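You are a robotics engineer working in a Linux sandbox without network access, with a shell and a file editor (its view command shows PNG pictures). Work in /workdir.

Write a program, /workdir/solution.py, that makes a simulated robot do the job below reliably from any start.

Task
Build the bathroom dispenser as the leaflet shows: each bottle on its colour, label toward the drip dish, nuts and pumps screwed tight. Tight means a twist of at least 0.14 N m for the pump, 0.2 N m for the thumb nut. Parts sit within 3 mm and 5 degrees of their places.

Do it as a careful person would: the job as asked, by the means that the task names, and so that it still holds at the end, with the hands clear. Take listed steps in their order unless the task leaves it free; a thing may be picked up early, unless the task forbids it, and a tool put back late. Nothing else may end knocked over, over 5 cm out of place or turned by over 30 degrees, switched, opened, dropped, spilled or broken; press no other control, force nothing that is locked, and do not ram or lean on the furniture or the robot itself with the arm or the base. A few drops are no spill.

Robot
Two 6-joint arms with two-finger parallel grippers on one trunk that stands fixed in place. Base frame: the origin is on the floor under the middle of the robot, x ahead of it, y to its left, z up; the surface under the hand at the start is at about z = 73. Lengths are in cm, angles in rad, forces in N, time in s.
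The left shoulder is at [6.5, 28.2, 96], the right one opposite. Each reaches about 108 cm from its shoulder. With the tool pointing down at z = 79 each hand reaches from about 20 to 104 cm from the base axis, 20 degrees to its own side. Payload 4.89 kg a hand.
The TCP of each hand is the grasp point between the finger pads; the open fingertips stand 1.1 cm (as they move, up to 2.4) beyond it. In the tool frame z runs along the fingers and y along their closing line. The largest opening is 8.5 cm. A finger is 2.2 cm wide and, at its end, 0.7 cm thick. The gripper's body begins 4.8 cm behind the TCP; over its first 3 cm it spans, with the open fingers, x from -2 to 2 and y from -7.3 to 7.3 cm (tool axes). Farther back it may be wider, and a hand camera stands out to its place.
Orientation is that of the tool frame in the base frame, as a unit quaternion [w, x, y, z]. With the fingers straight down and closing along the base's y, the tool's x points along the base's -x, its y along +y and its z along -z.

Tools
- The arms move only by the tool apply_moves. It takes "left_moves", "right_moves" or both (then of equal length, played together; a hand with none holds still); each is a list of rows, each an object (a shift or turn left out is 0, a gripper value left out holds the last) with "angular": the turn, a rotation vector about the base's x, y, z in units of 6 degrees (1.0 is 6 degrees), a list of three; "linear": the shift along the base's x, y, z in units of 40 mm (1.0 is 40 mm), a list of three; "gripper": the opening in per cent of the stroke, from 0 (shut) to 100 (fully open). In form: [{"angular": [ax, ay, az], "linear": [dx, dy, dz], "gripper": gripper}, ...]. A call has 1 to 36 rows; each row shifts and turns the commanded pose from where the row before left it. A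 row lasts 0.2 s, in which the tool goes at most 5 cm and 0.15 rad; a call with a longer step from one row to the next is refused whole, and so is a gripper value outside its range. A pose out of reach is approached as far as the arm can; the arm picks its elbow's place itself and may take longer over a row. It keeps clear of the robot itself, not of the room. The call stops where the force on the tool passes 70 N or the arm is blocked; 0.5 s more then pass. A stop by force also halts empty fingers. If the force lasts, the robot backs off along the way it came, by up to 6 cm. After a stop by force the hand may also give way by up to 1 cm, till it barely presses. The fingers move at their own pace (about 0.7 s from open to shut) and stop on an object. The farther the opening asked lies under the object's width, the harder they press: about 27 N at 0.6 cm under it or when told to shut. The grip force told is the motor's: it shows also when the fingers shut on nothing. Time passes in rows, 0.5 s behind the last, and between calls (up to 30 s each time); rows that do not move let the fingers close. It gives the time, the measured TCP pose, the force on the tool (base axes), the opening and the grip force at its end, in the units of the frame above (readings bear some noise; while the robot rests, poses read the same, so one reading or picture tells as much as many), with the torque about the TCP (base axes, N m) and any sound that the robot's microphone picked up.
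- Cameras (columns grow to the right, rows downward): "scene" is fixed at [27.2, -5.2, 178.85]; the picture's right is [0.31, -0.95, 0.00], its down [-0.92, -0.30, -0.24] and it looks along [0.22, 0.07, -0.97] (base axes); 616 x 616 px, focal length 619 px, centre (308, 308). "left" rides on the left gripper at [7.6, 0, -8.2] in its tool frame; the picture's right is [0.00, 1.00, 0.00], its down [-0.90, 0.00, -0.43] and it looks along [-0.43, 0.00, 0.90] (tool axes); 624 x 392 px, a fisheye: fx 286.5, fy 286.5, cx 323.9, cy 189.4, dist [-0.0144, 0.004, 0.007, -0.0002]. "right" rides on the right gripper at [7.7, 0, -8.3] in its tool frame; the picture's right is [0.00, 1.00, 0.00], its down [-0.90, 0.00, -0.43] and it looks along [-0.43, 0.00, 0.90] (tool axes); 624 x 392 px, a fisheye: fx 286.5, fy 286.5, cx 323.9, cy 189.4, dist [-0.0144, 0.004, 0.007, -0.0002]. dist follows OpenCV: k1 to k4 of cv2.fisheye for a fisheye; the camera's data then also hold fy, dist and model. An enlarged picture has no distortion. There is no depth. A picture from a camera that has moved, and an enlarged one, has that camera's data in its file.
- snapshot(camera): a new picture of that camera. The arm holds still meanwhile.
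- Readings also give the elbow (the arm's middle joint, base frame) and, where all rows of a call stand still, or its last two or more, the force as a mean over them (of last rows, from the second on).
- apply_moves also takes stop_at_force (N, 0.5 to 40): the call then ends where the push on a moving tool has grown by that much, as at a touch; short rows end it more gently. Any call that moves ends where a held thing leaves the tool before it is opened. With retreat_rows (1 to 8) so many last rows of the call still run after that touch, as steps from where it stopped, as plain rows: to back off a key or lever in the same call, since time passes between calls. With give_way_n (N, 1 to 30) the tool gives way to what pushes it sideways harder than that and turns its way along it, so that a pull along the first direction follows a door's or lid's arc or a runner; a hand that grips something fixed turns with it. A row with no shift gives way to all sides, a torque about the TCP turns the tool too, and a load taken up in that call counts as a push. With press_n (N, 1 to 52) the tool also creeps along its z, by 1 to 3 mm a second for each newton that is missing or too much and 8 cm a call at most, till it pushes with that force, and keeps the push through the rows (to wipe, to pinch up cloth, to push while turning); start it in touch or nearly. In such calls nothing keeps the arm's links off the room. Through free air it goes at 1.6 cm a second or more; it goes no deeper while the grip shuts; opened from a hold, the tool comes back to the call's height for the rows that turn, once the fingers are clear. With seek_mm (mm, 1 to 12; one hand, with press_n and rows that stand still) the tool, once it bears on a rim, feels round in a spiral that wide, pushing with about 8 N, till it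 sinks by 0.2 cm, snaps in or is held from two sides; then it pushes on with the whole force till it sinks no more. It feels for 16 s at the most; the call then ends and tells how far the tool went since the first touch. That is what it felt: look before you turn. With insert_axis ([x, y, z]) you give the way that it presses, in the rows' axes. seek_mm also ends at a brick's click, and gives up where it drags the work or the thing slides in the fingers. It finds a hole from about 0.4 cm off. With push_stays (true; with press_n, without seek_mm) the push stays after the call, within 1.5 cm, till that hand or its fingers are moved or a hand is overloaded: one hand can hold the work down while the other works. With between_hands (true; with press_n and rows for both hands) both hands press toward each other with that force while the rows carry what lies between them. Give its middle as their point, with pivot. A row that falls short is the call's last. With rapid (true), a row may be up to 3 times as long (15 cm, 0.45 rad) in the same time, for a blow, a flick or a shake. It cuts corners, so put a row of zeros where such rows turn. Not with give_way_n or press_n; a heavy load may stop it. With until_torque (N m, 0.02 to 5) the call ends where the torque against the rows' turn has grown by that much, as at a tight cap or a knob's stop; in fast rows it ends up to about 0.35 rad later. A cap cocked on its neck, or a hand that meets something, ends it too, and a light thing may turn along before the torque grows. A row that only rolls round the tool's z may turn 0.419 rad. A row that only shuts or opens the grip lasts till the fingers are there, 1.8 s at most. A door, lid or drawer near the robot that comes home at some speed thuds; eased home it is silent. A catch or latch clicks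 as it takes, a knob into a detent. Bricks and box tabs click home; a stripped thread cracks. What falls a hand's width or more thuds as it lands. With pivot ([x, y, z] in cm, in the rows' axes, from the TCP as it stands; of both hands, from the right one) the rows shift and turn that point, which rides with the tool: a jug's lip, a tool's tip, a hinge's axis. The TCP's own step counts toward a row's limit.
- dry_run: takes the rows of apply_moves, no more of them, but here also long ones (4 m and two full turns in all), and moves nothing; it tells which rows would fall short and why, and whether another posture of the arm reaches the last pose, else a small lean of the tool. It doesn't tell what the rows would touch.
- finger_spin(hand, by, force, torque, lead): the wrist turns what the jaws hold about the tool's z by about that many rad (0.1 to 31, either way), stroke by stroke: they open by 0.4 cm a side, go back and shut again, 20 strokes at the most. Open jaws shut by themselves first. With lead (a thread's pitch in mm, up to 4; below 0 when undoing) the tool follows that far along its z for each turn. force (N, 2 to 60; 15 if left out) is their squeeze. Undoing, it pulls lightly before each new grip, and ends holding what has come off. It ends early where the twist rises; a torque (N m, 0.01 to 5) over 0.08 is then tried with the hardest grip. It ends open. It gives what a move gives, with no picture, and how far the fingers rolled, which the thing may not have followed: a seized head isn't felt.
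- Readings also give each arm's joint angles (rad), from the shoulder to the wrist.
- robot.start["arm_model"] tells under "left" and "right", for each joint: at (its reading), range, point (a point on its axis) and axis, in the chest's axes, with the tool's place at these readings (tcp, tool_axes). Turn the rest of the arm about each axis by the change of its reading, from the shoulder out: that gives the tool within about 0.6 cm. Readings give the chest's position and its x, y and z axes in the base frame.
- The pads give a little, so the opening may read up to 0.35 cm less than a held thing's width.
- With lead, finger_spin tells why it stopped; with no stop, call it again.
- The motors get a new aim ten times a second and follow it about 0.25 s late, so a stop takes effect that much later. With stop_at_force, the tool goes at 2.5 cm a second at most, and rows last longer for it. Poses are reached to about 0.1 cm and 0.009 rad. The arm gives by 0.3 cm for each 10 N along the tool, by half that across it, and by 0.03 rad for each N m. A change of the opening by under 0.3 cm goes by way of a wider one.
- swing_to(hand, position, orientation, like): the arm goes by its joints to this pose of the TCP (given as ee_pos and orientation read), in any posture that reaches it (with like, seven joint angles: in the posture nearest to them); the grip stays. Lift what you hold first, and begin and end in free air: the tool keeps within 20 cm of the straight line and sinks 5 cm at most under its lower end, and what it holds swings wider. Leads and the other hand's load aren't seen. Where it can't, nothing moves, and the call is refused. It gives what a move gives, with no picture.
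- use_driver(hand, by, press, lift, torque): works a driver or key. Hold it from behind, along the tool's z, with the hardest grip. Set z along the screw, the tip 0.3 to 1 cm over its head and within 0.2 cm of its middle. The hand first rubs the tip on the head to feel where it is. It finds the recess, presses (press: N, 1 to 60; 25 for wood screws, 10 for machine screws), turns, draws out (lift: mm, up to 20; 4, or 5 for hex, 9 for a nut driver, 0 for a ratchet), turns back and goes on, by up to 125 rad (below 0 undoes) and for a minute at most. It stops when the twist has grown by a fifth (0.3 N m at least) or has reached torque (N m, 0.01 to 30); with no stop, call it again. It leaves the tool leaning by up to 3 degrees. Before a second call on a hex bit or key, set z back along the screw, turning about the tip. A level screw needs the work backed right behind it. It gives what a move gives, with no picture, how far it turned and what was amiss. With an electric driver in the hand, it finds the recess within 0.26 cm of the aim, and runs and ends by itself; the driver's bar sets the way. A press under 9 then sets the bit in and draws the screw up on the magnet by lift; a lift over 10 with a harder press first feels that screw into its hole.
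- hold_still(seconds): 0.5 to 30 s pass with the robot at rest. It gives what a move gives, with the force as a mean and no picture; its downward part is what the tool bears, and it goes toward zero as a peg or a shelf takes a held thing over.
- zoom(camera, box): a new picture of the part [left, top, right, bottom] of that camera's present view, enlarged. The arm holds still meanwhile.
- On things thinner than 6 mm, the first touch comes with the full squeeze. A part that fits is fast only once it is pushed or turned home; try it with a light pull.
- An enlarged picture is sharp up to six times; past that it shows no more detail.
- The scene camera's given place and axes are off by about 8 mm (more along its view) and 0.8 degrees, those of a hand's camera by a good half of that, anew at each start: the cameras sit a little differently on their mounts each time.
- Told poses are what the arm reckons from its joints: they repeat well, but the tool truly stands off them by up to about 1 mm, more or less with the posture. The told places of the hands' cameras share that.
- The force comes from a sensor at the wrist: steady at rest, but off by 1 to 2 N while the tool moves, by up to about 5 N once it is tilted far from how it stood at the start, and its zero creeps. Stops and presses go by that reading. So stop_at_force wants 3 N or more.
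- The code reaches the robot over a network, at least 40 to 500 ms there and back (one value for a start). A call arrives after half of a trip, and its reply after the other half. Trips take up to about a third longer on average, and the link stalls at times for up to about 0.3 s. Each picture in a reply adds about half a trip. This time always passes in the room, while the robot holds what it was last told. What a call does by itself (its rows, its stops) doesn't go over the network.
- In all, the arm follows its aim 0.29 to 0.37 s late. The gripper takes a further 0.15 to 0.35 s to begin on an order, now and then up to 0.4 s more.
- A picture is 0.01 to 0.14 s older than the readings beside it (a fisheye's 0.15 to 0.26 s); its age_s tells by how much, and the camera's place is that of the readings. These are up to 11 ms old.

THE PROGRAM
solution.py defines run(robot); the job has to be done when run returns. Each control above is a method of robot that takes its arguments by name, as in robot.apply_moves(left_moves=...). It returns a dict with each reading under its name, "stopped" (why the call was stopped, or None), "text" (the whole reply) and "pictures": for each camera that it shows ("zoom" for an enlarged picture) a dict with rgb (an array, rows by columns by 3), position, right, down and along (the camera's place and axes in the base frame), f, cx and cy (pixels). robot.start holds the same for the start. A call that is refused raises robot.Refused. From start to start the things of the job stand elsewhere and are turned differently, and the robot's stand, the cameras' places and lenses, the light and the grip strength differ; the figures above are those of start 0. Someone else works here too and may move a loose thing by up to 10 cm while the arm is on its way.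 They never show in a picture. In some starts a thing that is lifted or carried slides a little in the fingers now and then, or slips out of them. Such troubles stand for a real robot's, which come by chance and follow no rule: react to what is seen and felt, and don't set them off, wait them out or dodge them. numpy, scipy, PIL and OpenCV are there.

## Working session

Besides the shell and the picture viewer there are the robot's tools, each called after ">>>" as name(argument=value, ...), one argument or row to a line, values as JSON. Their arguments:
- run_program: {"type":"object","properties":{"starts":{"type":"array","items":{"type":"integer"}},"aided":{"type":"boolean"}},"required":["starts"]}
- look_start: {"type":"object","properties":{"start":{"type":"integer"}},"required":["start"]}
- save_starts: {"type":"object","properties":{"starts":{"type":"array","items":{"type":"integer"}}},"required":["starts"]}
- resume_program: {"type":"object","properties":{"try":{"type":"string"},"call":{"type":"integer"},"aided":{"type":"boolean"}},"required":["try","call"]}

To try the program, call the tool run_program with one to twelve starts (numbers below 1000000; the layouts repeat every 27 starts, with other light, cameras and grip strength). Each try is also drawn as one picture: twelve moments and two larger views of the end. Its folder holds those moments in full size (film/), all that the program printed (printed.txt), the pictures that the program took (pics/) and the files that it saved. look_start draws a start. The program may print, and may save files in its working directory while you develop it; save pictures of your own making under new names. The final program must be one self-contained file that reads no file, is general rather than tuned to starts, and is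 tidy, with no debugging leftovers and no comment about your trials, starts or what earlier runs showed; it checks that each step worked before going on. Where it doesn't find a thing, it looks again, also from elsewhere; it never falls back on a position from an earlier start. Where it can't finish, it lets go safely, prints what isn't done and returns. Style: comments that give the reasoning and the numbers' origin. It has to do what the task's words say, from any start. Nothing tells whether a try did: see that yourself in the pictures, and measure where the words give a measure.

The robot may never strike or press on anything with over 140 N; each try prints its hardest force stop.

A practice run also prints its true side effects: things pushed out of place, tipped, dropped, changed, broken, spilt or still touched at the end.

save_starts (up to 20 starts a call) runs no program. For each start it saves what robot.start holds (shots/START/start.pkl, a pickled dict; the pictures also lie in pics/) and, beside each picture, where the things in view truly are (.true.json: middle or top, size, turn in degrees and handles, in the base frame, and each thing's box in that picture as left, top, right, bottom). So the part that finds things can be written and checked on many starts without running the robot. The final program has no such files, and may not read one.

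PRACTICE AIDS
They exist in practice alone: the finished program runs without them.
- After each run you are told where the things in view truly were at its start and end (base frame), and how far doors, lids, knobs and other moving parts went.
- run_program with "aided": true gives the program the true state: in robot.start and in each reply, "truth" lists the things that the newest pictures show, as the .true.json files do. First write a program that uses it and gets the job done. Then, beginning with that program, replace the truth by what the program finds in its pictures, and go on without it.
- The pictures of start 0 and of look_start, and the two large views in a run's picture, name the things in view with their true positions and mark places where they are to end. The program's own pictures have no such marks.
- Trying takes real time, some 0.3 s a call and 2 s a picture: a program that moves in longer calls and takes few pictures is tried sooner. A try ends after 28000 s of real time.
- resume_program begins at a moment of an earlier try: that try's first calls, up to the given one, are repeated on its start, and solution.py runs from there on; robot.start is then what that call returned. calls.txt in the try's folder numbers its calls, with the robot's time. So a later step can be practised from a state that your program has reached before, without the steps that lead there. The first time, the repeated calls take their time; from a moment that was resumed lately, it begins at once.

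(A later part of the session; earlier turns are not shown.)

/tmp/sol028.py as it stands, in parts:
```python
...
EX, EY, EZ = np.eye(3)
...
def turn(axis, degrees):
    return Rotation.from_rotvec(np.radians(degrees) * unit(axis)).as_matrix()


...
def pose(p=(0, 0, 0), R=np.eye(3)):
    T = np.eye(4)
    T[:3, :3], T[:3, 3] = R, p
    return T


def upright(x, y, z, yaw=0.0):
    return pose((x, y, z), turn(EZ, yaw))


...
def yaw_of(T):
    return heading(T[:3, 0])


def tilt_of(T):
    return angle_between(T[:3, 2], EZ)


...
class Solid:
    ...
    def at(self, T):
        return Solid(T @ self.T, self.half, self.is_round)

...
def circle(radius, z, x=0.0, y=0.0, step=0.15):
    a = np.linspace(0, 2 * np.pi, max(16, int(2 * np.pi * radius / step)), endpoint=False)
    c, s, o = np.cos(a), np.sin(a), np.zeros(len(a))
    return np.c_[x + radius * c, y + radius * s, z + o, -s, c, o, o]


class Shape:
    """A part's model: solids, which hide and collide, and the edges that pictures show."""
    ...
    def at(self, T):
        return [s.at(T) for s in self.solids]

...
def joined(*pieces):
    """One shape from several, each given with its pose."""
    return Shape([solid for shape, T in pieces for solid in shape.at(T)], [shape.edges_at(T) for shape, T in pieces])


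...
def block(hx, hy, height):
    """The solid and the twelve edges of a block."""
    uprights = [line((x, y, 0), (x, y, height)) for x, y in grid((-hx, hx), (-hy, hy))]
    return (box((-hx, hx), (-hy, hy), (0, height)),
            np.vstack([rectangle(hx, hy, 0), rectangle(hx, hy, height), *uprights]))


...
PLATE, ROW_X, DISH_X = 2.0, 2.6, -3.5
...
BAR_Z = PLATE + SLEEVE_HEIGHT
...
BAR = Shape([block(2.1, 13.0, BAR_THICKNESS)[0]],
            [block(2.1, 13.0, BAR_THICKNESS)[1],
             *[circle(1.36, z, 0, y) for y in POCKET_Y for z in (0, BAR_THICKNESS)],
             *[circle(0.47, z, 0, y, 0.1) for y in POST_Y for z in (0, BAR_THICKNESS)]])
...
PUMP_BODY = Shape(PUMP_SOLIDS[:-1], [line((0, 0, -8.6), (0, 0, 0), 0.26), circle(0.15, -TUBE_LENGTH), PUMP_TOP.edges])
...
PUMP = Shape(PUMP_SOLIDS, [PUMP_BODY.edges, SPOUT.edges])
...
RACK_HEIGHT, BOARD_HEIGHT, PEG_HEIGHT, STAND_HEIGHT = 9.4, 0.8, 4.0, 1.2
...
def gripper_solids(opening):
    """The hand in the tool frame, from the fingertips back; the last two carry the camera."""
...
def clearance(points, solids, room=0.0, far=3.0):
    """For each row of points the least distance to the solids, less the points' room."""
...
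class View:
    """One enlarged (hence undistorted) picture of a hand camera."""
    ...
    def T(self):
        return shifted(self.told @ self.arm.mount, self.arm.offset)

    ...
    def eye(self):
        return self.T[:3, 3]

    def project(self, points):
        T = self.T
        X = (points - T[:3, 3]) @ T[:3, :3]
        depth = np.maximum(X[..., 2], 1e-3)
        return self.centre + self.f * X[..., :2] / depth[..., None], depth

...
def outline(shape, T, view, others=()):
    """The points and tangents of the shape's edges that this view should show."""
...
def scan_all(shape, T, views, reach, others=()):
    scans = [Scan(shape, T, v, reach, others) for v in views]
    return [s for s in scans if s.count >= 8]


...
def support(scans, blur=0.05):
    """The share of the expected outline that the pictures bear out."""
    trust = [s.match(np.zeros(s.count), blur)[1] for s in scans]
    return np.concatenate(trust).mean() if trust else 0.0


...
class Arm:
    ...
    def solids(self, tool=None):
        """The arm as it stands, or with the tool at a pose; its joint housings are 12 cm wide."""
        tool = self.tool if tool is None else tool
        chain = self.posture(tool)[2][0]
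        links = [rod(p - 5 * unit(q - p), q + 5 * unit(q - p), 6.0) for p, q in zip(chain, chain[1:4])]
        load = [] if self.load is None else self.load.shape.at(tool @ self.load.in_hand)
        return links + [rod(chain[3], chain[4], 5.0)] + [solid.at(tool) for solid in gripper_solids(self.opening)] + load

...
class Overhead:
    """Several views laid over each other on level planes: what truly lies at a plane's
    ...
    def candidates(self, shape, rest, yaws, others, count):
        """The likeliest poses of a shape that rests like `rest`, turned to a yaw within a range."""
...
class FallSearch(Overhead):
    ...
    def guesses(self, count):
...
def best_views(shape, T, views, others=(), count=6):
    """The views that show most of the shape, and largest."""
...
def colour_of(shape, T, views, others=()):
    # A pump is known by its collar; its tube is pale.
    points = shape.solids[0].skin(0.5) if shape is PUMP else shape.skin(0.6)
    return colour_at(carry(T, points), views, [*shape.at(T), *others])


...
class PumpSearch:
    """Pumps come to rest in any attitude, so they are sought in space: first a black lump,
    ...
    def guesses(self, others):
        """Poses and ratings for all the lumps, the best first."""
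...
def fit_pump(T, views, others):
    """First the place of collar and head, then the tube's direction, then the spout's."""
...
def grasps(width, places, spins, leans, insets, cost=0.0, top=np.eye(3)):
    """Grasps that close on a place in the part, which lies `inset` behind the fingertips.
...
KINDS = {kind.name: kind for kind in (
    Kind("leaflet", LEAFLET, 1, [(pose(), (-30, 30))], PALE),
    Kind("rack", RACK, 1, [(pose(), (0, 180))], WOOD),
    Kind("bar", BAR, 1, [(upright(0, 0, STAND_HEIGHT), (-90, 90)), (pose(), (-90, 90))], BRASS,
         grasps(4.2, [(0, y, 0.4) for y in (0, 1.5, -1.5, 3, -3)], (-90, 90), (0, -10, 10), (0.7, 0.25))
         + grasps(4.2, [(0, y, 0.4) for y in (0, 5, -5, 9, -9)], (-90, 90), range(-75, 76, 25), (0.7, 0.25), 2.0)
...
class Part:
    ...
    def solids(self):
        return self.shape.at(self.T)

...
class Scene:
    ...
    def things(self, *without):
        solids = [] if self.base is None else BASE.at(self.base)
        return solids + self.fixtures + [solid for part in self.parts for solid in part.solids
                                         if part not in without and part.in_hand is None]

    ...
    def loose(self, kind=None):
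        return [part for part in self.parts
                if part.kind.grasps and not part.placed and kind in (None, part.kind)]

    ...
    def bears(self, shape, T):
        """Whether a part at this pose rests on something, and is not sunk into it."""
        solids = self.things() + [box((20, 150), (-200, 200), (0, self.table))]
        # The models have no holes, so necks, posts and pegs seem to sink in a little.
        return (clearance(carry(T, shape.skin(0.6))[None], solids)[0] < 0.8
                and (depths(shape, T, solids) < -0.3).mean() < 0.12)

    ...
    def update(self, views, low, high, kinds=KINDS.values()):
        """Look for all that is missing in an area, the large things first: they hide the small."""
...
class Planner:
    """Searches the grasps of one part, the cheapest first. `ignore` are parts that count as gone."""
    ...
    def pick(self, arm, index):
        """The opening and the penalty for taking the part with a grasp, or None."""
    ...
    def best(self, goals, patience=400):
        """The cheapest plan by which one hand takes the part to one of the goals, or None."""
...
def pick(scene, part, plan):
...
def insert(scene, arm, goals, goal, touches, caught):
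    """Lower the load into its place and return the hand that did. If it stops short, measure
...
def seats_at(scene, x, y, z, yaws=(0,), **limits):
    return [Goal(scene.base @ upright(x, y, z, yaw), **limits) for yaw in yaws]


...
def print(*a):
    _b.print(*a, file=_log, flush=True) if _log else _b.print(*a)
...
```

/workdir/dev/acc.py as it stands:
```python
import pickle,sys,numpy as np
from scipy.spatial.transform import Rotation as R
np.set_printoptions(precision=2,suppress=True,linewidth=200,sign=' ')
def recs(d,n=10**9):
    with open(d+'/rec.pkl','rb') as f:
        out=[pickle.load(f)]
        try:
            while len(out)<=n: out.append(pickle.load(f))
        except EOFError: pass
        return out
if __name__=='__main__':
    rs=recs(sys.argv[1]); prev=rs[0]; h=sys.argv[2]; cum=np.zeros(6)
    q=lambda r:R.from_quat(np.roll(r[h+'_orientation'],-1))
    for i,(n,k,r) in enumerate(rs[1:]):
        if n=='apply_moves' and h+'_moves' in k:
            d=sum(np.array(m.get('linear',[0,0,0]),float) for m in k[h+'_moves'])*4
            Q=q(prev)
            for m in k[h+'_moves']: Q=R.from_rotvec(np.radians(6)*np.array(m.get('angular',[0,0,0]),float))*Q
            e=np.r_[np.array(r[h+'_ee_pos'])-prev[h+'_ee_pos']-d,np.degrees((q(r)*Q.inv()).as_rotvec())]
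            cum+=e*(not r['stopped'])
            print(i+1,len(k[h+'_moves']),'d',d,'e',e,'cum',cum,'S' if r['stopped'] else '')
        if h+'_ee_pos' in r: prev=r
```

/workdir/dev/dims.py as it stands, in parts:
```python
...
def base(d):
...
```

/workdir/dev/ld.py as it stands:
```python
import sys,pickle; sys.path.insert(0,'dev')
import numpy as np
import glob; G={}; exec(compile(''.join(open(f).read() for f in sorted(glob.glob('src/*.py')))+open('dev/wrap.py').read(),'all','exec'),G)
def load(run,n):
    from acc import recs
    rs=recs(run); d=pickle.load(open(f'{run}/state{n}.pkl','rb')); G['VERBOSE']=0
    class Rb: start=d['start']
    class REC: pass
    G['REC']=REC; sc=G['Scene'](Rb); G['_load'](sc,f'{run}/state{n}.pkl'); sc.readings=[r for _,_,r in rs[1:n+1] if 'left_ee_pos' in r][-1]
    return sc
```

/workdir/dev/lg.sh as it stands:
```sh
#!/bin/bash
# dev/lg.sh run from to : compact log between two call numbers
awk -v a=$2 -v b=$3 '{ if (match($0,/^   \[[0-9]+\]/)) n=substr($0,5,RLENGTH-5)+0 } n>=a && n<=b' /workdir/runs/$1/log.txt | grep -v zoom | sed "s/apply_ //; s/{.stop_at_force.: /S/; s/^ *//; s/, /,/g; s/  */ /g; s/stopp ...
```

View /workdir/dev/v1.png

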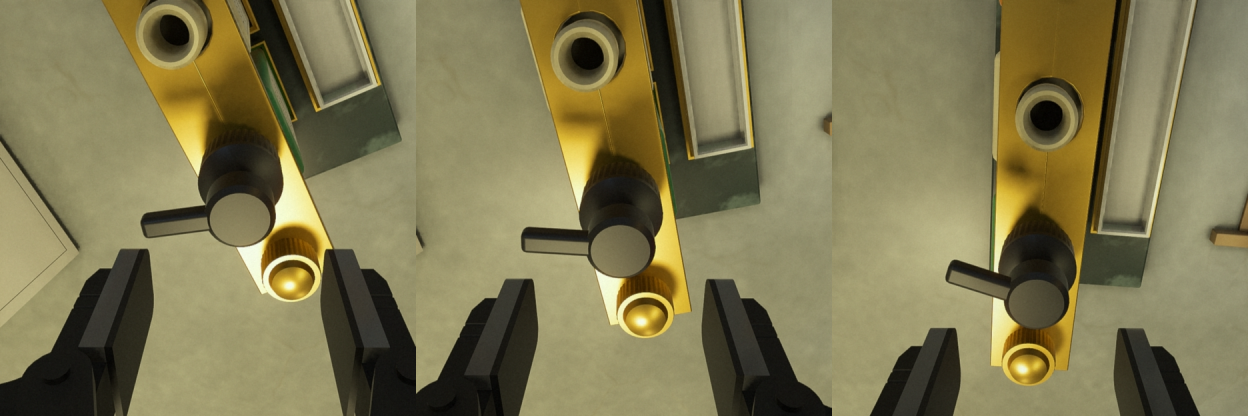

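View /workdir/dev/v2.png

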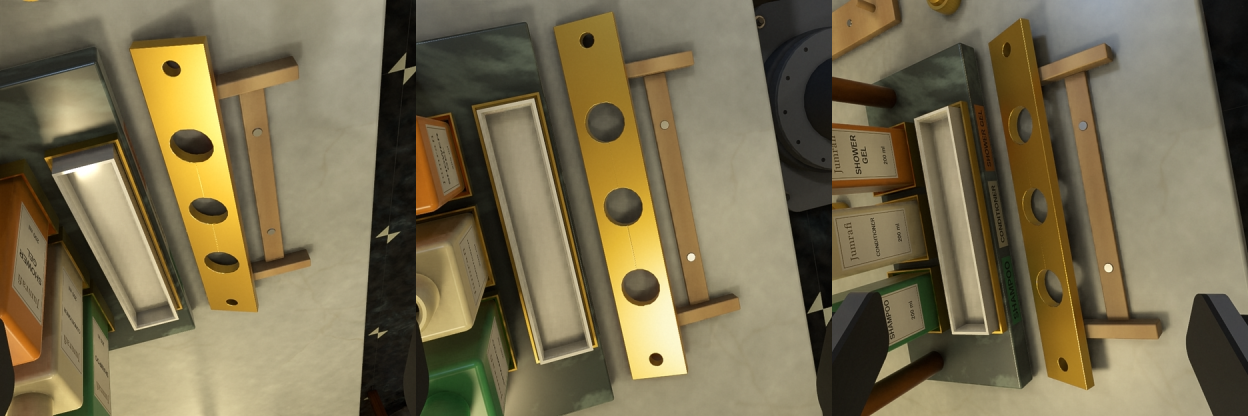

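```bash
cd /workdir; dev/lg.sh 028_start26 422 425 170; python3 - <<'E'
import sys; sys.path.insert(0,'dev')
from ld import *
sc=load('runs/028_start26',422)
for p in sc.parts:
    if not p.placed: print(p.kind.name,p.T[:3,3].round(2),round(G['yaw_of'](p.T)),round(G['tilt_of'](p.T),1),p.T[:3,2].round(2),p.T[:3,0].round(2),p.sure)
from acc import recs
rs=recs('runs/028_start26')
for i,(n,k,r) in enumerate(rs[1:]):
    for t in r.get('truth',[]):
        if t['name']=='pump' and t['centre'][1]<-35 and i>330: print(i+1,t)
E
grep -n "fit PUMP " runs/028_start26/log.txt | grep -E " -3[5-9]\." | tail -8 | cut -c1-130; cat dev/spot.py
```

```text
[422] 1373s l n7 p[68.57,-3.9,95.95] F[-0.1,0.4,-0.6] Tz-0.01 op4.68/0.2 
The pump holds 0.24 N m after 539 degrees.
STATE pump 422
Not done,since there is no way to take hold of the pump: the pumps.
[423] 1407s l n16 p[57.55,26.24,110.49] F[-0.4,0.8,-1.5] Tz-0.03 op8.52/0.0 
leaflet [ 83.39   3.73  72.9 ] 10 0.0 [-0.  0.  1.] [ 0.99  0.17  0.  ] True
rack [ 65.01 -34.47  72.94] -180 0.0 [-0. -0.  1.] [-1. -0. -0.] True
pump [ 40.69  44.43  79.41] -150 37.6 [ 0.61  0.03  0.79] [-0.71 -0.42  0.56] True
332 {'name': 'pump', 'centre': [64.1, -37.2, 80.1], 'size': [3.3, 5.0, 13.3], 'yaw': -111.0, 'tilt': 7, 'foot_top_z': [73.3, 87.0]}
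333 {'name': 'pump', 'centre': [64.1, -37.2, 80.1], 'size': [3.3, 5.0, 13.3], 'yaw': -111.0, 'tilt': 7, 'foot_top_z': [73.3, 87.0]}
334 {'name': 'pump', 'centre': [64.1, -37.2, 80.1], 'size': [3.3, 5.0, 13.3], 'yaw': -111.0, 'tilt': 7, 'foot_top_z': [73.3, 87.0]}
335 {'name': 'pump', 'centre': [64.1, -37.2, 80.1], 'size': [3.3, 5.0, 13.3], 'yaw': -111.0, 'tilt': 7, 'foot_top_z': [73.3, 87.0]}
336 {'name': 'pump', 'centre': [64.1, -37.2, 80.1], 'size': [3.3, 5.0, 13.3], 'yaw': -111.0, 'tilt': 7, 'foot_top_z': [73.3, 87.0]}
337 {'name': 'pump', 'centre': [64.1, -37.2, 80.1], 'size': [3.3, 5.0, 13.3], 'yaw': -111.0, 'tilt': 7, 'foot_top_z': [73.3, 87.0]}
338 {'name': 'pump', 'centre': [64.1, -37.2, 80.1], 'size': [3.3, 5.0, 13.3], 'yaw': -111.0, 'tilt': 7, 'foot_top_z': [73.3, 87.0]}
339 {'name': 'pump', 'centre': [64.1, -37.2, 80.1], 'size': [3.3, 5.0, 13.3], 'yaw': -111.0, 'tilt': 7, 'foot_top_z': [73.3, 87.0]}
340 {'name': 'pump', 'centre': [64.1, -37.2, 80.1], 'size': [3.3, 5.0, 13.3], 'yaw': -111.0, 'tilt': 7, 'foot_top_z': [73.3, 87.0]}
341 {'name': 'pump', 'centre': [64.1, -37.2, 80.1], 'size': [3.3, 5.0, 13.3], 'yaw': -111.0, 'tilt': 7, 'foot_top_z': [73.3, 87.0]}
342 {'name': 'pump', 'centre': [64.1, -37.2, 80.1], 'size': [3.3, 5.0, 13.3], 'yaw': -111.0, 'tilt': 7, 'foot_top_z': [73.3, 87.0]}
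343 {'name': 'pump', 'centre': [64.1, -37.2, 80.1], 'size': [3.3, 5.0, 13.3], 'yaw': -111.0, 'tilt': 7, 'foot_top_z': [73.3, 87.0]}
344 {'name': 'pump', 'centre': [64.1, -37.2, 80.1], 'size': [3.3, 5.0, 13.3], 'yaw': -111.0, 'tilt': 7, 'foot_top_z': [73.3, 87.0]}
345 {'name': 'pump', 'centre': [64.1, -37.2, 80.1], 'size': [3.3, 5.0, 13.3], 'yaw': -111.0, 'tilt': 7, 'foot_top_z': [73.3, 87.0]}
346 {'name': 'pump', 'centre': [64.1, -37.2, 80.1], 'size': [3.3, 5.0, 13.3], 'yaw': -111.0, 'tilt': 7, 'foot_top_z': [73.3, 87.0]}
347 {'name': 'pump', 'centre': [64.1, -37.2, 80.1], 'size': [3.3, 5.0, 13.3], 'yaw': -111.0, 'tilt': 7, 'foot_top_z': [73.3, 87.0]}
348 {'name': 'pump', 'centre': [64.1, -37.2, 80.1], 'size': [3.3, 5.0, 13.3], 'yaw': -111.0, 'tilt': 7, 'foot_top_z': [73.3, 87.0]}
349 {'name': 'pump', 'centre': [64.1, -37.2, 80.1], 'size': [3.3, 5.0, 13.3], 'yaw': -111.0, 'tilt': 7, 'foot_top_z': [73.3, 87.0]}
350 {'name': 'pump', 'centre': [64.1, -37.2, 80.1], 'size': [3.3, 5.0, 13.3], 'yaw': -111.0, 'tilt': 7, 'foot_top_z': [73.3, 87.0]}
351 {'name': 'pump', 'centre': [64.1, -37.2, 80.1], 'size': [3.3, 5.0, 13.3], 'yaw': -111.0, 'tilt': 7, 'foot_top_z': [73.3, 87.0]}
352 {'name': 'pump', 'centre': [64.1, -37.2, 80.1], 'size': [3.3, 5.0, 13.3], 'yaw': -111.0, 'tilt': 7, 'foot_top_z': [73.3, 87.0]}
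353 {'name': 'pump', 'centre': [64.1, -37.2, 80.1], 'size': [3.3, 5.0, 13.3], 'yaw': -111.0, 'tilt': 7, 'foot_top_z': [73.3, 87.0]}
354 {'name': 'pump', 'centre': [64.1, -37.2, 80.1], 'size': [3.3, 5.0, 13.3], 'yaw': -111.0, 'tilt': 7, 'foot_top_z': [73.3, 87.0]}
355 {'name': 'pump', 'centre': [64.1, -37.2, 80.1], 'size': [3.3, 5.0, 13.3], 'yaw': -111.0, 'tilt': 7, 'foot_top_z': [73.3, 87.0]}
356 {'name': 'pump', 'centre': [64.1, -37.2, 80.1], 'size': [3.3, 5.0, 13.3], 'yaw': -111.0, 'tilt': 7, 'foot_top_z': [73.3, 87.0]}
357 {'name': 'pump', 'centre': [64.1, -37.2, 80.1], 'size': [3.3, 5.0, 13.3], 'yaw': -111.0, 'tilt': 7, 'foot_top_z': [73.3, 87.0]}
358 {'name': 'pump', 'centre': [64.1, -37.2, 80.1], 'size': [3.3, 5.0, 13.3], 'yaw': -111.0, 'tilt': 7, 'foot_top_z': [73.3, 87.0]}
359 {'name': 'pump', 'centre': [64.1, -37.2, 80.1], 'size': [3.3, 5.0, 13.3], 'yaw': -111.0, 'tilt': 7, 'foot_top_z': [73.3, 87.0]}
360 {'name': 'pump', 'centre': [64.1, -37.2, 80.1], 'size': [3.3, 5.0, 13.3], 'yaw': -111.0, 'tilt': 7, 'foot_top_z': [73.3, 87.0]}
361 {'name': 'pump', 'centre': [64.1, -37.2, 80.1], 'size': [3.3, 5.0, 13.3], 'yaw': -111.0, 'tilt': 7, 'foot_top_z': [73.3, 87.0]}
362 {'name': 'pump', 'centre': [64.1, -37.2, 80.1], 'size': [3.3, 5.0, 13.3], 'yaw': -111.0, 'tilt': 7, 'foot_top_z': [73.3, 87.0]}
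363 {'name': 'pump', 'centre': [64.1, -37.2, 80.1], 'size': [3.3, 5.0, 13.3], 'yaw': -111.0, 'tilt': 7, 'foot_top_z': [73.3, 87.0]}
364 {'name': 'pump', 'centre': [64.1, -37.2, 80.1], 'size': [3.3, 5.0, 13.3], 'yaw': -111.0, 'tilt': 7, 'foot_top_z': [73.3, 87.0]}
365 {'name': 'pump', 'centre': [64.1, -37.2, 80.1], 'size': [3.3, 5.0, 13.3], 'yaw': -111.0, 'tilt': 7, 'foot_top_z': [73.3, 87.0]}
366 {'name': 'pump', 'centre': [64.1, -37.2, 80.1], 'size': [3.3, 5.0, 13.3], 'yaw': -111.0, 'tilt': 7, 'foot_top_z': [73.3, 87.0]}
367 {'name': 'pump', 'centre': [64.1, -37.2, 80.1], 'size': [3.3, 5.0, 13.3], 'yaw': -111.0, 'tilt': 7, 'foot_top_z': [73.3, 87.0]}
368 {'name': 'pump', 'centre': [64.1, -37.2, 80.1], 'size': [3.3, 5.0, 13.3], 'yaw': -111.0, 'tilt': 7, 'foot_top_z': [73.3, 87.0]}
369 {'name': 'pump', 'centre': [64.1, -37.2, 80.1], 'size': [3.3, 5.0, 13.3], 'yaw': -111.0, 'tilt': 7, 'foot_top_z': [73.3, 87.0]}
370 {'name': 'pump', 'centre': [64.1, -37.2, 80.1], 'size': [3.3, 5.0, 13.3], 'yaw': -111.0, 'tilt': 7, 'foot_top_z': [73.3, 87.0]}
371 {'name': 'pump', 'centre': [64.1, -37.2, 80.1], 'size': [3.3, 5.0, 13.3], 'yaw': -111.0, 'tilt': 7, 'foot_top_z': [73.3, 87.0]}
372 {'name': 'pump', 'centre': [64.1, -37.2, 80.1], 'size': [3.3, 5.0, 13.3], 'yaw': -111.0, 'tilt': 7, 'foot_top_z': [73.3, 87.0]}
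373 {'name': 'pump', 'centre': [64.1, -37.2, 80.1], 'size': [3.3, 5.0, 13.3], 'yaw': -111.0, 'tilt': 7, 'foot_top_z': [73.3, 87.0]}
374 {'name': 'pump', 'centre': [64.1, -37.2, 80.1], 'size': [3.3, 5.0, 13.3], 'yaw': -111.0, 'tilt': 7, 'foot_top_z': [73.3, 87.0]}
375 {'name': 'pump', 'centre': [64.1, -37.2, 80.1], 'size': [3.3, 5.0, 13.3], 'yaw': -111.0, 'tilt': 7, 'foot_top_z': [73.3, 87.0]}
376 {'name': 'pump', 'centre': [64.1, -37.2, 80.1], 'size': [3.3, 5.0, 13.3], 'yaw': -111.0, 'tilt': 7, 'foot_top_z': [73.3, 87.0]}
377 {'name': 'pump', 'centre': [64.1, -37.2, 80.1], 'size': [3.3, 5.0, 13.3], 'yaw': -111.0, 'tilt': 7, 'foot_top_z': [73.3, 87.0]}
378 {'name': 'pump', 'centre': [64.1, -37.2, 80.1], 'size': [3.3, 5.0, 13.3], 'yaw': -111.0, 'tilt': 7, 'foot_top_z': [73.3, 87.0]}
379 {'name': 'pump', 'centre': [64.1, -37.2, 80.1], 'size': [3.3, 5.0, 13.3], 'yaw': -111.0, 'tilt': 7, 'foot_top_z': [73.3, 87.0]}
380 {'name': 'pump', 'centre': [64.1, -37.2, 80.1], 'size': [3.3, 5.0, 13.3], 'yaw': -111.0, 'tilt': 7, 'foot_top_z': [73.3, 87.0]}
381 {'name': 'pump', 'centre': [64.1, -37.2, 80.1], 'size': [3.3, 5.0, 13.3], 'yaw': -111.0, 'tilt': 7, 'foot_top_z': [73.3, 87.0]}
382 {'name': 'pump', 'centre': [64.1, -37.2, 80.1], 'size': [3.3, 5.0, 13.3], 'yaw': -111.0, 'tilt': 7, 'foot_top_z': [73.3, 87.0]}
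383 {'name': 'pump', 'centre': [64.1, -37.2, 80.1], 'size': [3.3, 5.0, 13.3], 'yaw': -111.0, 'tilt': 7, 'foot_top_z': [73.3, 87.0]}
384 {'name': 'pump', 'centre': [64.1, -37.2, 80.1], 'size': [3.3, 5.0, 13.3], 'yaw': -111.0, 'tilt': 7, 'foot_top_z': [73.3, 87.0]}
385 {'name': 'pump', 'centre': [64.1, -37.2, 80.1], 'size': [3.3, 5.0, 13.3], 'yaw': -111.0, 'tilt': 7, 'foot_top_z': [73.3, 87.0]}
386 {'name': 'pump', 'centre': [64.1, -37.2, 80.1], 'size': [3.3, 5.0, 13.3], 'yaw': -111.0, 'tilt': 7, 'foot_top_z': [73.3, 87.0]}
387 {'name': 'pump', 'centre': [64.1, -37.2, 80.1], 'size': [3.3, 5.0, 13.3], 'yaw': -111.0, 'tilt': 7, 'foot_top_z': [73.3, 87.0]}
388 {'name': 'pump', 'centre': [64.1, -37.2, 80.1], 'size': [3.3, 5.0, 13.3], 'yaw': -111.0, 'tilt': 7, 'foot_top_z': [73.3, 87.0]}
389 {'name': 'pump', 'centre': [64.1, -37.2, 80.1], 'size': [3.3, 5.0, 13.3], 'yaw': -111.0, 'tilt': 7, 'foot_top_z': [73.3, 87.0]}
390 {'name': 'pump', 'centre': [64.1, -37.2, 80.1], 'size': [3.3, 5.0, 13.3], 'yaw': -111.0, 'tilt': 7, 'foot_top_z': [73.3, 87.0]}
391 {'name': 'pump', 'centre': [64.1, -37.2, 80.1], 'size': [3.3, 5.0, 13.3], 'yaw': -111.0, 'tilt': 7, 'foot_top_z': [73.3, 87.0]}
392 {'name': 'pump', 'centre': [64.1, -37.2, 80.1], 'size': [3.3, 5.0, 13.3], 'yaw': -111.0, 'tilt': 7, 'foot_top_z': [73.3, 87.0]}
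393 {'name': 'pump', 'centre': [64.1, -37.2, 80.1], 'size': [3.3, 5.0, 13.3], 'yaw': -111.0, 'tilt': 7, 'foot_top_z': [73.3, 87.0]}
394 {'name': 'pump', 'centre': [64.1, -37.2, 80.1], 'size': [3.3, 5.0, 13.3], 'yaw': -111.0, 'tilt': 7, 'foot_top_z': [73.3, 87.0]}
395 {'name': 'pump', 'centre': [64.1, -37.2, 80.1], 'size': [3.3, 5.0, 13.3], 'yaw': -111.0, 'tilt': 7, 'foot_top_z': [73.3, 87.0]}
396 {'name': 'pump', 'centre': [64.1, -37.2, 80.1], 'size': [3.3, 5.0, 13.3], 'yaw': -111.0, 'tilt': 7, 'foot_top_z': [73.3, 87.0]}
397 {'name': 'pump', 'centre': [64.1, -37.2, 80.1], 'size': [3.3, 5.0, 13.3], 'yaw': -111.0, 'tilt': 7, 'foot_top_z': [73.3, 87.0]}
398 {'name': 'pump', 'centre': [64.1, -37.2, 80.1], 'size': [3.3, 5.0, 13.3], 'yaw': -111.0, 'tilt': 7, 'foot_top_z': [73.3, 87.0]}
399 {'name': 'pump', 'centre': [64.1, -37.2, 80.1], 'size': [3.3, 5.0, 13.3], 'yaw': -111.0, 'tilt': 7, 'foot_top_z': [73.3, 87.0]}
400 {'name': 'pump', 'centre': [64.1, -37.2, 80.1], 'size': [3.3, 5.0, 13.3], 'yaw': -111.0, 'tilt': 7, 'foot_top_z': [73.3, 87.0]}
401 {'name': 'pump', 'centre': [64.1, -37.2, 80.1], 'size': [3.3, 5.0, 13.3], 'yaw': -111.0, 'tilt': 7, 'foot_top_z': [73.3, 87.0]}
402 {'name': 'pump', 'centre': [64.1, -37.2, 80.1], 'size': [3.3, 5.0, 13.3], 'yaw': -111.0, 'tilt': 7, 'foot_top_z': [73.3, 87.0]}
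403 {'name': 'pump', 'centre': [64.1, -37.2, 80.1], 'size': [3.3, 5.0, 13.3], 'yaw': -111.0, 'tilt': 7, 'foot_top_z': [73.3, 87.0]}
404 {'name': 'pump', 'centre': [64.1, -37.2, 80.1], 'size': [3.3, 5.0, 13.3], 'yaw': -111.0, 'tilt': 7, 'foot_top_z': [73.3, 87.0]}
405 {'name': 'pump', 'centre': [64.1, -37.2, 80.1], 'size': [3.3, 5.0, 13.3], 'yaw': -111.0, 'tilt': 7, 'foot_top_z': [73.3, 87.0]}
406 {'name': 'pump', 'centre': [64.1, -37.2, 80.1], 'size': [3.3, 5.0, 13.3], 'yaw': -111.0, 'tilt': 7, 'foot_top_z': [73.3, 87.0]}
407 {'name': 'pump', 'centre': [64.1, -37.2, 80.1], 'size': [3.3, 5.0, 13.3], 'yaw': -111.0, 'tilt': 7, 'foot_top_z': [73.3, 87.0]}
408 {'name': 'pump', 'centre': [64.1, -37.2, 80.1], 'size': [3.3, 5.0, 13.3], 'yaw': -111.0, 'tilt': 7, 'foot_top_z': [73.3, 87.0]}
409 {'name': 'pump', 'centre': [64.1, -37.2, 80.1], 'size': [3.3, 5.0, 13.3], 'yaw': -111.0, 'tilt': 7, 'foot_top_z': [73.3, 87.0]}
410 {'name': 'pump', 'centre': [64.1, -37.2, 80.1], 'size': [3.3, 5.0, 13.3], 'yaw': -111.0, 'tilt': 7, 'foot_top_z': [73.3, 87.0]}
411 {'name': 'pump', 'centre': [64.1, -37.2, 80.1], 'size': [3.3, 5.0, 13.3], 'yaw': -111.0, 'tilt': 7, 'foot_top_z': [73.3, 87.0]}
412 {'name': 'pump', 'centre': [64.1, -37.2, 80.1], 'size': [3.3, 5.0, 13.3], 'yaw': -111.0, 'tilt': 7, 'foot_top_z': [73.3, 87.0]}
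413 {'name': 'pump', 'centre': [64.1, -37.2, 80.1], 'size': [3.3, 5.0, 13.3], 'yaw': -111.0, 'tilt': 7, 'foot_top_z': [73.3, 87.0]}
414 {'name': 'pump', 'centre': [64.1, -37.2, 80.1], 'size': [3.3, 5.0, 13.3], 'yaw': -111.0, 'tilt': 7, 'foot_top_z': [73.3, 87.0]}
415 {'name': 'pump', 'centre': [64.1, -37.2, 80.1], 'size': [3.3, 5.0, 13.3], 'yaw': -111.0, 'tilt': 7, 'foot_top_z': [73.3, 87.0]}
416 {'name': 'pump', 'centre': [64.1, -37.2, 80.1], 'size': [3.3, 5.0, 13.3], 'yaw': -111.0, 'tilt': 7, 'foot_top_z': [73.3, 87.0]}
417 {'name': 'pump', 'centre': [64.1, -37.2, 80.1], 'size': [3.3, 5.0, 13.3], 'yaw': -111.0, 'tilt': 7, 'foot_top_z': [73.3, 87.0]}
418 {'name': 'pump', 'centre': [64.1, -37.2, 80.1], 'size': [3.3, 5.0, 13.3], 'yaw': -111.0, 'tilt': 7, 'foot_top_z': [73.3, 87.0]}
419 {'name': 'pump', 'centre': [64.1, -37.2, 80.1], 'size': [3.3, 5.0, 13.3], 'yaw': -111.0, 'tilt': 7, 'foot_top_z': [73.3, 87.0]}
420 {'name': 'pump', 'centre': [64.1, -37.2, 80.1], 'size': [3.3, 5.0, 13.3], 'yaw': -111.0, 'tilt': 7, 'foot_top_z': [73.3, 87.0]}
421 {'name': 'pump', 'centre': [64.1, -37.2, 80.1], 'size': [3.3, 5.0, 13.3], 'yaw': -111.0, 'tilt': 7, 'foot_top_z': [73.3, 87.0]}
422 {'name': 'pump', 'centre': [64.1, -37.2, 80.1], 'size': [3.3, 5.0, 13.3], 'yaw': -111.0, 'tilt': 7, 'foot_top_z': [73.3, 87.0]}
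423 {'name': 'pump', 'centre': [64.1, -37.2, 80.1], 'size': [3.3, 5.0, 13.3], 'yaw': -111.0, 'tilt': 7, 'foot_top_z': [73.3, 87.0]}
240:      fit PUMP v3 s0.73 [ 65.46 -24.12  74.59] yaw -35.7 tilt 88.1 d [ 0.05 -0.02  0.01] 3.9
291:      fit PUMP v3 s0.62 [ 65.4  -24.13  74.61] yaw -37.3 tilt 89.8 d [-0.07 -0.01  0.02] 2.9
292:      fit PUMP v3 s0.62 [ 65.39 -24.14  74.6 ] yaw -37.3 tilt 90.0 d [-0.07 -0.02  0.02] 3.0
504:      fit PUMP v1 s0.84 [ 65.33 -24.14  74.57] yaw -37.2 tilt 89.3 d [-0.07 -0.   -0.02] 1.2
637:      fit PUMP v3 s0.80 [ 65.34 -24.11  74.68] yaw -37.4 tilt 90.0 d [-0.  0.  0.] 1.2
659:      fit PUMP v1 s0.84 [ 65.26 -24.17  74.65] yaw -37.2 tilt 89.5 d [-0.08 -0.06 -0.04] 1.2
746:      fit PUMP v3 s0.81 [ 65.31 -24.14  74.67] yaw -37.3 tilt 89.9 d [-0. -0.  0.] 1.1
749:      fit PUMP v1 s0.80 [ 65.35 -24.14  74.54] yaw -37.4 tilt 90.8 d [ 0.03  0.   -0.13] 0.9
"""python3 dev/spot.py run stateN x y z [radius] : crops round a place from the first views -> dev/v.png"""
import sys; sys.path.insert(0,'dev')
from ld import *
import cv2
def crops(views,p,r=9,n=10,size=260):
    out=[]
    for i,v in enumerate(views):
        if v.sees(p[None],[])[0]:
            uv,d=v.project(p[None]); h=r*v.f/d[0]; u,w=uv[0]
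            M=np.array([[size/2/h,0,size/2-u*size/2/h],[0,size/2/h,size/2-w*size/2/h]])
            im=cv2.warpAffine(np.clip(np.exp(v.tone)-25,0,255).astype(np.uint8),M,(size,size))[...,::-1].copy()
            cv2.putText(im,f'{i} {d[0]:.0f}',(4,14),0,0.5,(0,255,255),1); out.append((d[0],im))
    out=[im for _,im in sorted(out,key=lambda t:t[0])[:n]]
    while len(out)%5: out.append(out[0]*0)
    return np.vstack([np.hstack(out[i:i+5]) for i in range(0,len(out),5)])
if __name__=='__main__':
    sc=load('runs/'+sys.argv[1],int(sys.argv[2])); p=np.array(list(map(float,sys.argv[3:6])))
    cv2.imwrite('dev/v.png',crops(sc.first_views,p,*map(float,sys.argv[6:7])))
```

```bash
cd /workdir; grep -n -E "fit PUMP .*\[ ?(39|40|41)\.[0-9]* +4[3-5]" runs/028_start26/log.txt | cut -c1-130; grep -n "STATE" runs/028_start26/log.txt | head -3; python3 dev/spot.py 028_start26 47 40.7 44.4 79.4 12; cp dev/v.png dev/v1.png;  python3 dev/spot.py 028_start26 47 64.1 -37.2 82 12
```

```text
348:      fit PUMP v1 s0.44 [41.8  43.32 78.84] yaw -179.1 tilt 30.5 d [ 0.03 -0.    0.08] 1.4
655:      fit PUMP v3 s0.43 [40.69 44.43 79.41] yaw -149.6 tilt 37.6 d [0.02 0.01 0.01] 0.4
177:STATE survey 47 {'pump': 1}
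374:STATE dish 91
405:STATE bottle 110
```

View /workdir/dev/v1.png

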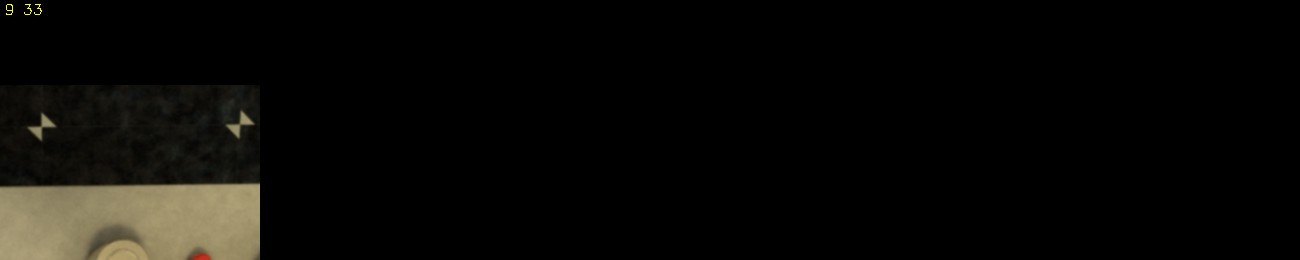

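View /workdir/dev/v.png

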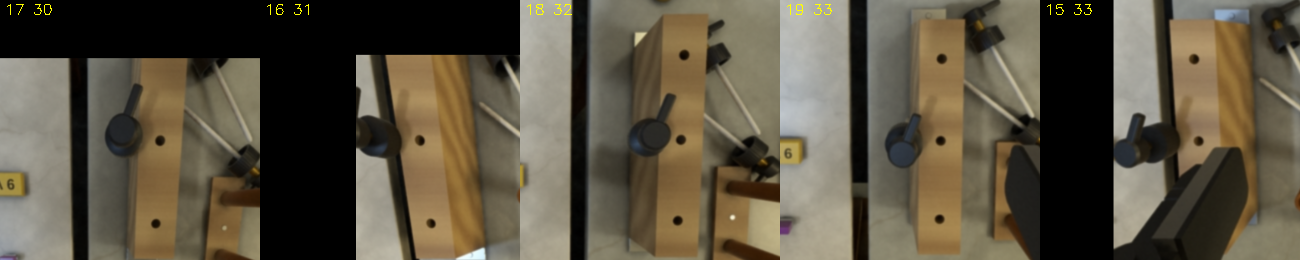

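```bash
cd /workdir; cat > /tmp/d26.py <<'E'
import sys; sys.path.insert(0,'dev')
from ld import *
globals().update({k:v for k,v in G.items() if not k.startswith('_') and k not in('print','load')})
np.set_printoptions(precision=2,suppress=True)
sc=load('runs/028_start26',47); sc.bare=None; sc.fixtures=[]
low, high = sc.base[:3, 3] + sc.LOW, sc.base[:3, 3] + sc.HIGH
oh=Overhead(sc.first_views,low,high)
p=np.array([64.1,-37.2,82.5])
ps=PumpSearch(oh,sc.table)
print('seeds',[s for s in ps.seeds if np.linalg.norm((s-p)[:2])<3])
gs=ps.guesses(sc.things())
on_rack = oh.candidates(PUMP_BODY, upright(0, 0, sc.table + RACK_HEIGHT), (0, 0), sc.things(), 15)
print([(T[:3,3],round(clearance(T[None, None, :3, 3], sc.things())[0],1)) for T in on_rack])
for i,(T,r) in enumerate(gs+[(T,0.2) for T in on_rack]):
    if np.linalg.norm((T[:3,3]-p)[:2])<3:
        views=best_views(PUMP,T,oh.views,sc.things()); F,s=fit_pump(T,views,sc.things())
        print(i,round(r,3),T[:3,3],round(tilt_of(T)),'->',F[:3,3],round(tilt_of(F)),round(yaw_of(F)),round(s,2),len(views),sc.bears(PUMP,F),colour_of(PUMP,F,views,sc.things()))
E
python3 /tmp/d26.py; grep "fit PUMP " runs/028_start26/log.txt | sed -n 1,30p | cut -c7-75
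```

```text
seeds [array([ 64.63, -37.77,  83.94])]
[(array([ 64.83, -37.97,  82.34]), np.float64(1.5)), (array([ 50.23, -35.37,  82.34]), np.float64(3.0)), (array([ 68.23, -49.97,  82.34]), np.float64(3.0)), (array([ 51.83,  41.63,  82.34]), np.float64(3.0)), (array([ 89.23,  13.63,  82.34]), np.float64(1.7)), (array([ 89.43,   8.83,  82.34]), np.float64(1.2)), (array([ 43.83, -18.17,  82.34]), np.float64(3.0)), (array([ 53.03,  42.23,  82.34]), np.float64(3.0)), (array([ 81.43, -55.77,  82.34]), np.float64(3.0)), (array([ 66.43,  33.03,  82.34]), np.float64(1.5)), (array([ 50.43, -28.17,  82.34]), np.float64(3.0)), (array([ 95.23,   5.83,  82.34]), np.float64(3.0)), (array([ 48.43, -40.97,  82.34]), np.float64(3.0)), (array([ 56.43,  43.63,  82.34]), np.float64(3.0)), (array([ 67.83, -39.17,  82.34]), np.float64(2.7))]
2 0.214 [ 66.87 -36.8   81.89] 41 -> [ 66.96 -37.44  81.2 ] 40 142 0.29 5 True [ 0.01  0.07 -0.65]
28 0.2 [ 64.83 -37.97  82.34] 0 -> [ 64.92 -37.7   82.08] 7 159 0.7 5 True [-0.    0.09 -0.86]
fit PUMP v6 s0.66 [ 65.38 -24.13  74.58] yaw -37.5 tilt 90.3 d [-0.  
fit PUMP v6 s0.71 [ 56.53 -27.76  74.8 ] yaw 117.6 tilt 101.1 d [-0.0
fit PUMP v6 s0.44 [87.78 -3.21 77.14] yaw 170.0 tilt 93.3 d [-0.02 -0
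fit PUMP v2 s0.39 [42.52 17.06 84.66] yaw 26.8 tilt 26.2 d [-0.02  0.
fit PUMP v2 s0.41 [43.49 25.83 87.5 ] yaw -37.3 tilt 152.4 d [-0.    
fit PUMP v2 s0.53 [90.54  7.61 81.75] yaw -167.2 tilt 8.7 d [-0.14 -0
fit PUMP v3 s0.33 [ 58.89 -41.81  71.75] yaw -70.4 tilt 85.7 d [-0.03
fit PUMP v4 s0.31 [ 70.8  -41.74  72.44] yaw 119.4 tilt 83.1 d [ 0.02
fit PUMP v2 s0.37 [47.03 18.12 86.87] yaw -102.6 tilt 54.0 d [-0.01  
fit PUMP v6 s0.31 [ 42.21 -13.11  77.51] yaw 159.2 tilt 154.0 d [-0.0
fit PUMP v4 s0.63 [ 65.41 -24.1   74.58] yaw -37.3 tilt 88.7 d [ 0.04
fit PUMP v4 s0.63 [ 65.41 -24.1   74.58] yaw -37.3 tilt 88.7 d [ 0.04
fit PUMP v3 s0.68 [ 56.52 -27.78  74.81] yaw 117.6 tilt 101.1 d [-0.0
fit PUMP v3 s0.68 [ 56.52 -27.78  74.81] yaw 117.6 tilt 101.1 d [-0.0
fit PUMP v4 s0.32 [84.   -0.31 85.05] yaw -119.5 tilt 52.5 d [ 0.02 -
fit PUMP v4 s0.31 [80.18 -8.29 86.49] yaw 16.2 tilt 91.5 d [-0.01  0.
fit PUMP v2 s0.32 [ 87.56 -16.06  85.81] yaw -110.0 tilt 38.2 d [ 0.0
fit PUMP v4 s0.30 [ 64.83 -17.68  85.43] yaw -172.1 tilt 67.3 d [ 0.0
fit PUMP v3 s0.44 [ 93.75 -16.74  76.27] yaw 120.7 tilt 53.9 d [-0.  
fit PUMP v0 s0.00 [107.79  -5.07  74.64] yaw -2.5 tilt 97.0 d [0. 0. 
fit PUMP v0 s0.00 [107.28 -12.92  74.64] yaw -7.4 tilt 97.0 d [0. 0. 
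fit PUMP v0 s0.00 [ 98.96   3.   102.86] yaw -93.7 tilt 177.2 d [0. 0
fit PUMP v2 s0.15 [89.45  0.33 90.62] yaw -20.0 tilt 165.5 d [-0.02  
fit PUMP v2 s0.15 [89.45  1.46 92.  ] yaw -174.9 tilt 165.1 d [ 0.   
fit PUMP v0 s0.00 [98.96  2.89 98.33] yaw -49.6 tilt 3.8 d [0. 0. 0.]
fit PUMP v0 s0.00 [ 98.8    3.12 101.32] yaw -34.0 tilt 6.2 d [0. 0. 
fit PUMP v0 s0.00 [ 99.1    3.   105.26] yaw -56.3 tilt 4.1 d [0. 0. 
fit PUMP v3 s0.73 [ 65.46 -24.12  74.59] yaw -35.7 tilt 88.1 d [ 0.05
fit PUMP v4 s0.30 [70.22  5.86 83.72] yaw 83.9 tilt 23.6 d [-0.    0.
fit PUMP v2 s0.41 [ 67.35 -15.67  84.13] yaw 51.4 tilt 47.1 d [ 0.01 
```

```bash
cd /workdir; for f in runs/02[6-8]_*/log.txt; do grep -A1 "fit PUMP_TOP v[123] " $f | grep "fit PUMP v3" | awk '{print $4}'; done | sort | uniq -c | tr '\n' ' '; cat > /tmp/d24.py <<'E'
import sys,time; sys.path.insert(0,'dev')
from ld import *
globals().update({k:v for k,v in G.items() if not k.startswith('_') and k not in('print','load')})
np.set_printoptions(precision=2,suppress=True)
sc=load('runs/028_start24',154)
bar=sc.loose(KINDS['bar'])[0]
bar.T=pose((56.08,1.04,73.72),turn(EY,22.3))
print(bar.middle, sc.base[:3,3], [ (s.T[:3,3],s.half) for s in sc.fixtures[-3:]])
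seats=seats_at(sc, ROW_X, 0, BAR_Z, (0, 180))
k=KINDS['bar']; old=k.grasps
for roll in (0,-12,12,-24,24,-35,35):
    k.grasps=grasps(4.2,[(0,y,0.4) for y in (0,1.5,-1.5,3,-3,5,-5,11.5,-11.5)],(-90,90),(0,-20,20),(1.0,0.7,0.25),0,turn(EY,roll))
    p=Planner(sc,bar); ok=[(a.name[0],i,p.pick(a,i)) for a in sc.arms for i in range(len(k.grasps)) if p.pick(a,i)]
    pl=Planner(sc,bar).best(seats)
    print(roll,p.rise,len(ok),pl and (round(pl.cost,2),pl.grasp.T[:3,3],pl.opening))
E
python3 /tmp/d24.py
```

```text
      2 s0.34       2 s0.35       1 s0.37       1 s0.40       2 s0.43       1 s0.44       1 s0.46       1 s0.58       1 s0.67       2 s0.69       2 s0.70       1 s0.71       3 s0.72       1 s0.73       2 s0.74       4 s0.75       3 s0.76       4 s0.77       2 s0.78       2 s0.79       2 s0.80       2 s0.81 [ 56.23   1.04  74.09] [ 66.03   1.1   73.  ] [(array([ 52.05,   1.11,  73.52]), array([  1.2,  10. ,   0.6])), (array([52.04, -7.89, 73.72]), array([ 2.9,  0.7,  0.8])), (array([ 52.05,  10.11,  73.72]), array([ 2.9,  0.7,  0.8]))]
0 2.0 0 None
-12 2.0 0 None
12 2.0 0 None
-24 2.0 8 (np.float64(6.58), array([-0.78, 11.5 ,  2.14]), 5.1000000000000005)
24 2.0 0 None
-35 2.0 8 (np.float64(7.85), array([ -1.09, -11.5 ,   1.96]), 5.1000000000000005)
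35 2.0 0 None
```

```bash
cd /workdir; cat > dev/vw.py <<'E'
"""helpers: views of recorded calls, and overlays"""
import sys; sys.path.insert(0,'dev')
from ld import *; from acc import recs
import cv2
globals().update({k:v for k,v in G.items() if not k.startswith('_') and k not in('print','load')})
np.set_printoptions(precision=2,suppress=True,linewidth=200)
def views_of(sc,rs,calls):
    out=[]
    for n in calls:
        sc.readings=[r for _,_,r in rs[1:n+1] if 'left_ee_pos' in r][-1]
        _,k,r=rs[n]; arm=sc.arms[k['camera']=='right']; q=r['pictures']['zoom']
        v=View({**q,'rgb':cv2.imdecode(q['rgb'],1)},arm); v.tool=arm.tool; v.hand=[x.at(arm.tool) for x in gripper_solids(arm.opening)[:-2]]+arm.other.solids(); out.append(v)
    return out
def show(views,items,size=500,crop=None):
    ims=[]
    for v in views:
        im=np.clip(np.exp(v.tone)-25,0,255).astype(np.uint8)[...,::-1].copy(); im=cv2.resize(im,None,fx=2,fy=2)
        for (shape,T),c in zip(items,[(0,0,255),(0,255,0),(255,128,0),(255,0,255)]*3):
            for u in v.project(outline(shape,T,v)[0])[0]: cv2.circle(im,tuple(np.rint(2*u+.5).astype(int).tolist()),1,c,-1)
        if crop is not None:
            uv,d=v.project(crop[0][None]); h=2*crop[1]*v.f/d[0]; u,w=2*uv[0]
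            im=cv2.warpAffine(im,np.array([[size/2/h,0,size/2-u*size/2/h],[0,size/2/h,size/2-w*size/2/h]]),(size,size))
        ims.append(cv2.resize(im,(size,size),interpolation=cv2.INTER_AREA))
    cv2.imwrite('dev/v.png',np.hstack(ims))
E
cat > /tmp/st.py <<'E'
import sys; sys.path.insert(0,'dev')
from vw import *
from scipy.optimize import minimize
sc=load('runs/028_start24',154); rs=recs('runs/028_start24'); vs=views_of(sc,rs,[175,177,179,164,166])
barT=pose((56.08,1.04,73.72),turn(EY,22.3)); others=BAR.at(barT)+sc.things(*sc.loose())[:-3]
def mk(p):
    hx,h,fy,fw,fx,fh=p
    a=block(hx,fy-fw,h); b=block(fx,fw,fh)
    return joined((Shape([a[0]],[a[1]]),np.eye(4)),*[(Shape([b[0]],[b[1]]),pose((0,s*fy,0))) for s in(-1,1)])
T=upright(52.05,1.08,73.0)
p=np.array([0.8,1.0,9,0.55,2.9,1.2])
for it in range(3):
  for i in range(6):
    c=[]
    for d in np.arange(-0.5,0.51,0.05):
        q=p.copy(); q[i]+=d
        if q[i]>0.1: c.append((support(scan_all(mk(q),T,vs,0.2,others),0.07),q[i]))
    p[i]=max(c)[1]
  print(p,max(c)[0])
show(vs[:3],[(mk(p),T)],480,(np.array([53,1,74.]),12))
E
python3 /tmp/st.py
```

```text
[ 1.3   1.5   8.75  0.55  3.15  1.65] 0.23069830192832383
[ 1.15  1.35  9.1   0.7   2.75  1.4 ] 0.3668627195903316
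[ 1.1  1.2  9.1  0.7  2.8  1.4] 0.861432070957196
```

View /workdir/dev/v.png

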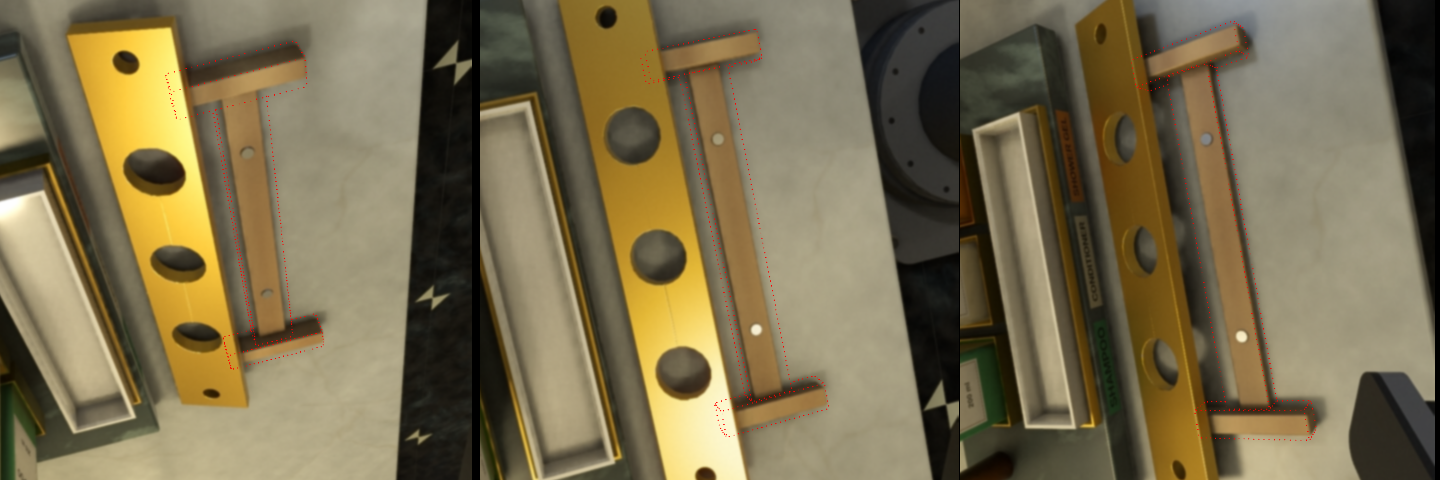

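```bash
cd /workdir; sed -i 's/others=BAR.at(barT)+sc.things(\*sc.loose())\[:-3\]/sc.fixtures=[]; others=BAR.at(barT)+sc.things(*sc.loose())/; s/p=np.array(\[0.8,1.0,9,0.55,2.9,1.2\])/p=np.array([0.7,0.5,9,0.5,2.8,1.2])/' /tmp/st.py; python3 /tmp/st.py
```

```text
[ 0.8   0.35  9.2   0.5   2.8   1.15] 0.6784125160957464
[ 0.8   0.35  9.2   0.5   2.8   1.15] 0.6784125160957464
[ 0.8   0.35  9.2   0.5   2.8   1.15] 0.6784125160957464
```

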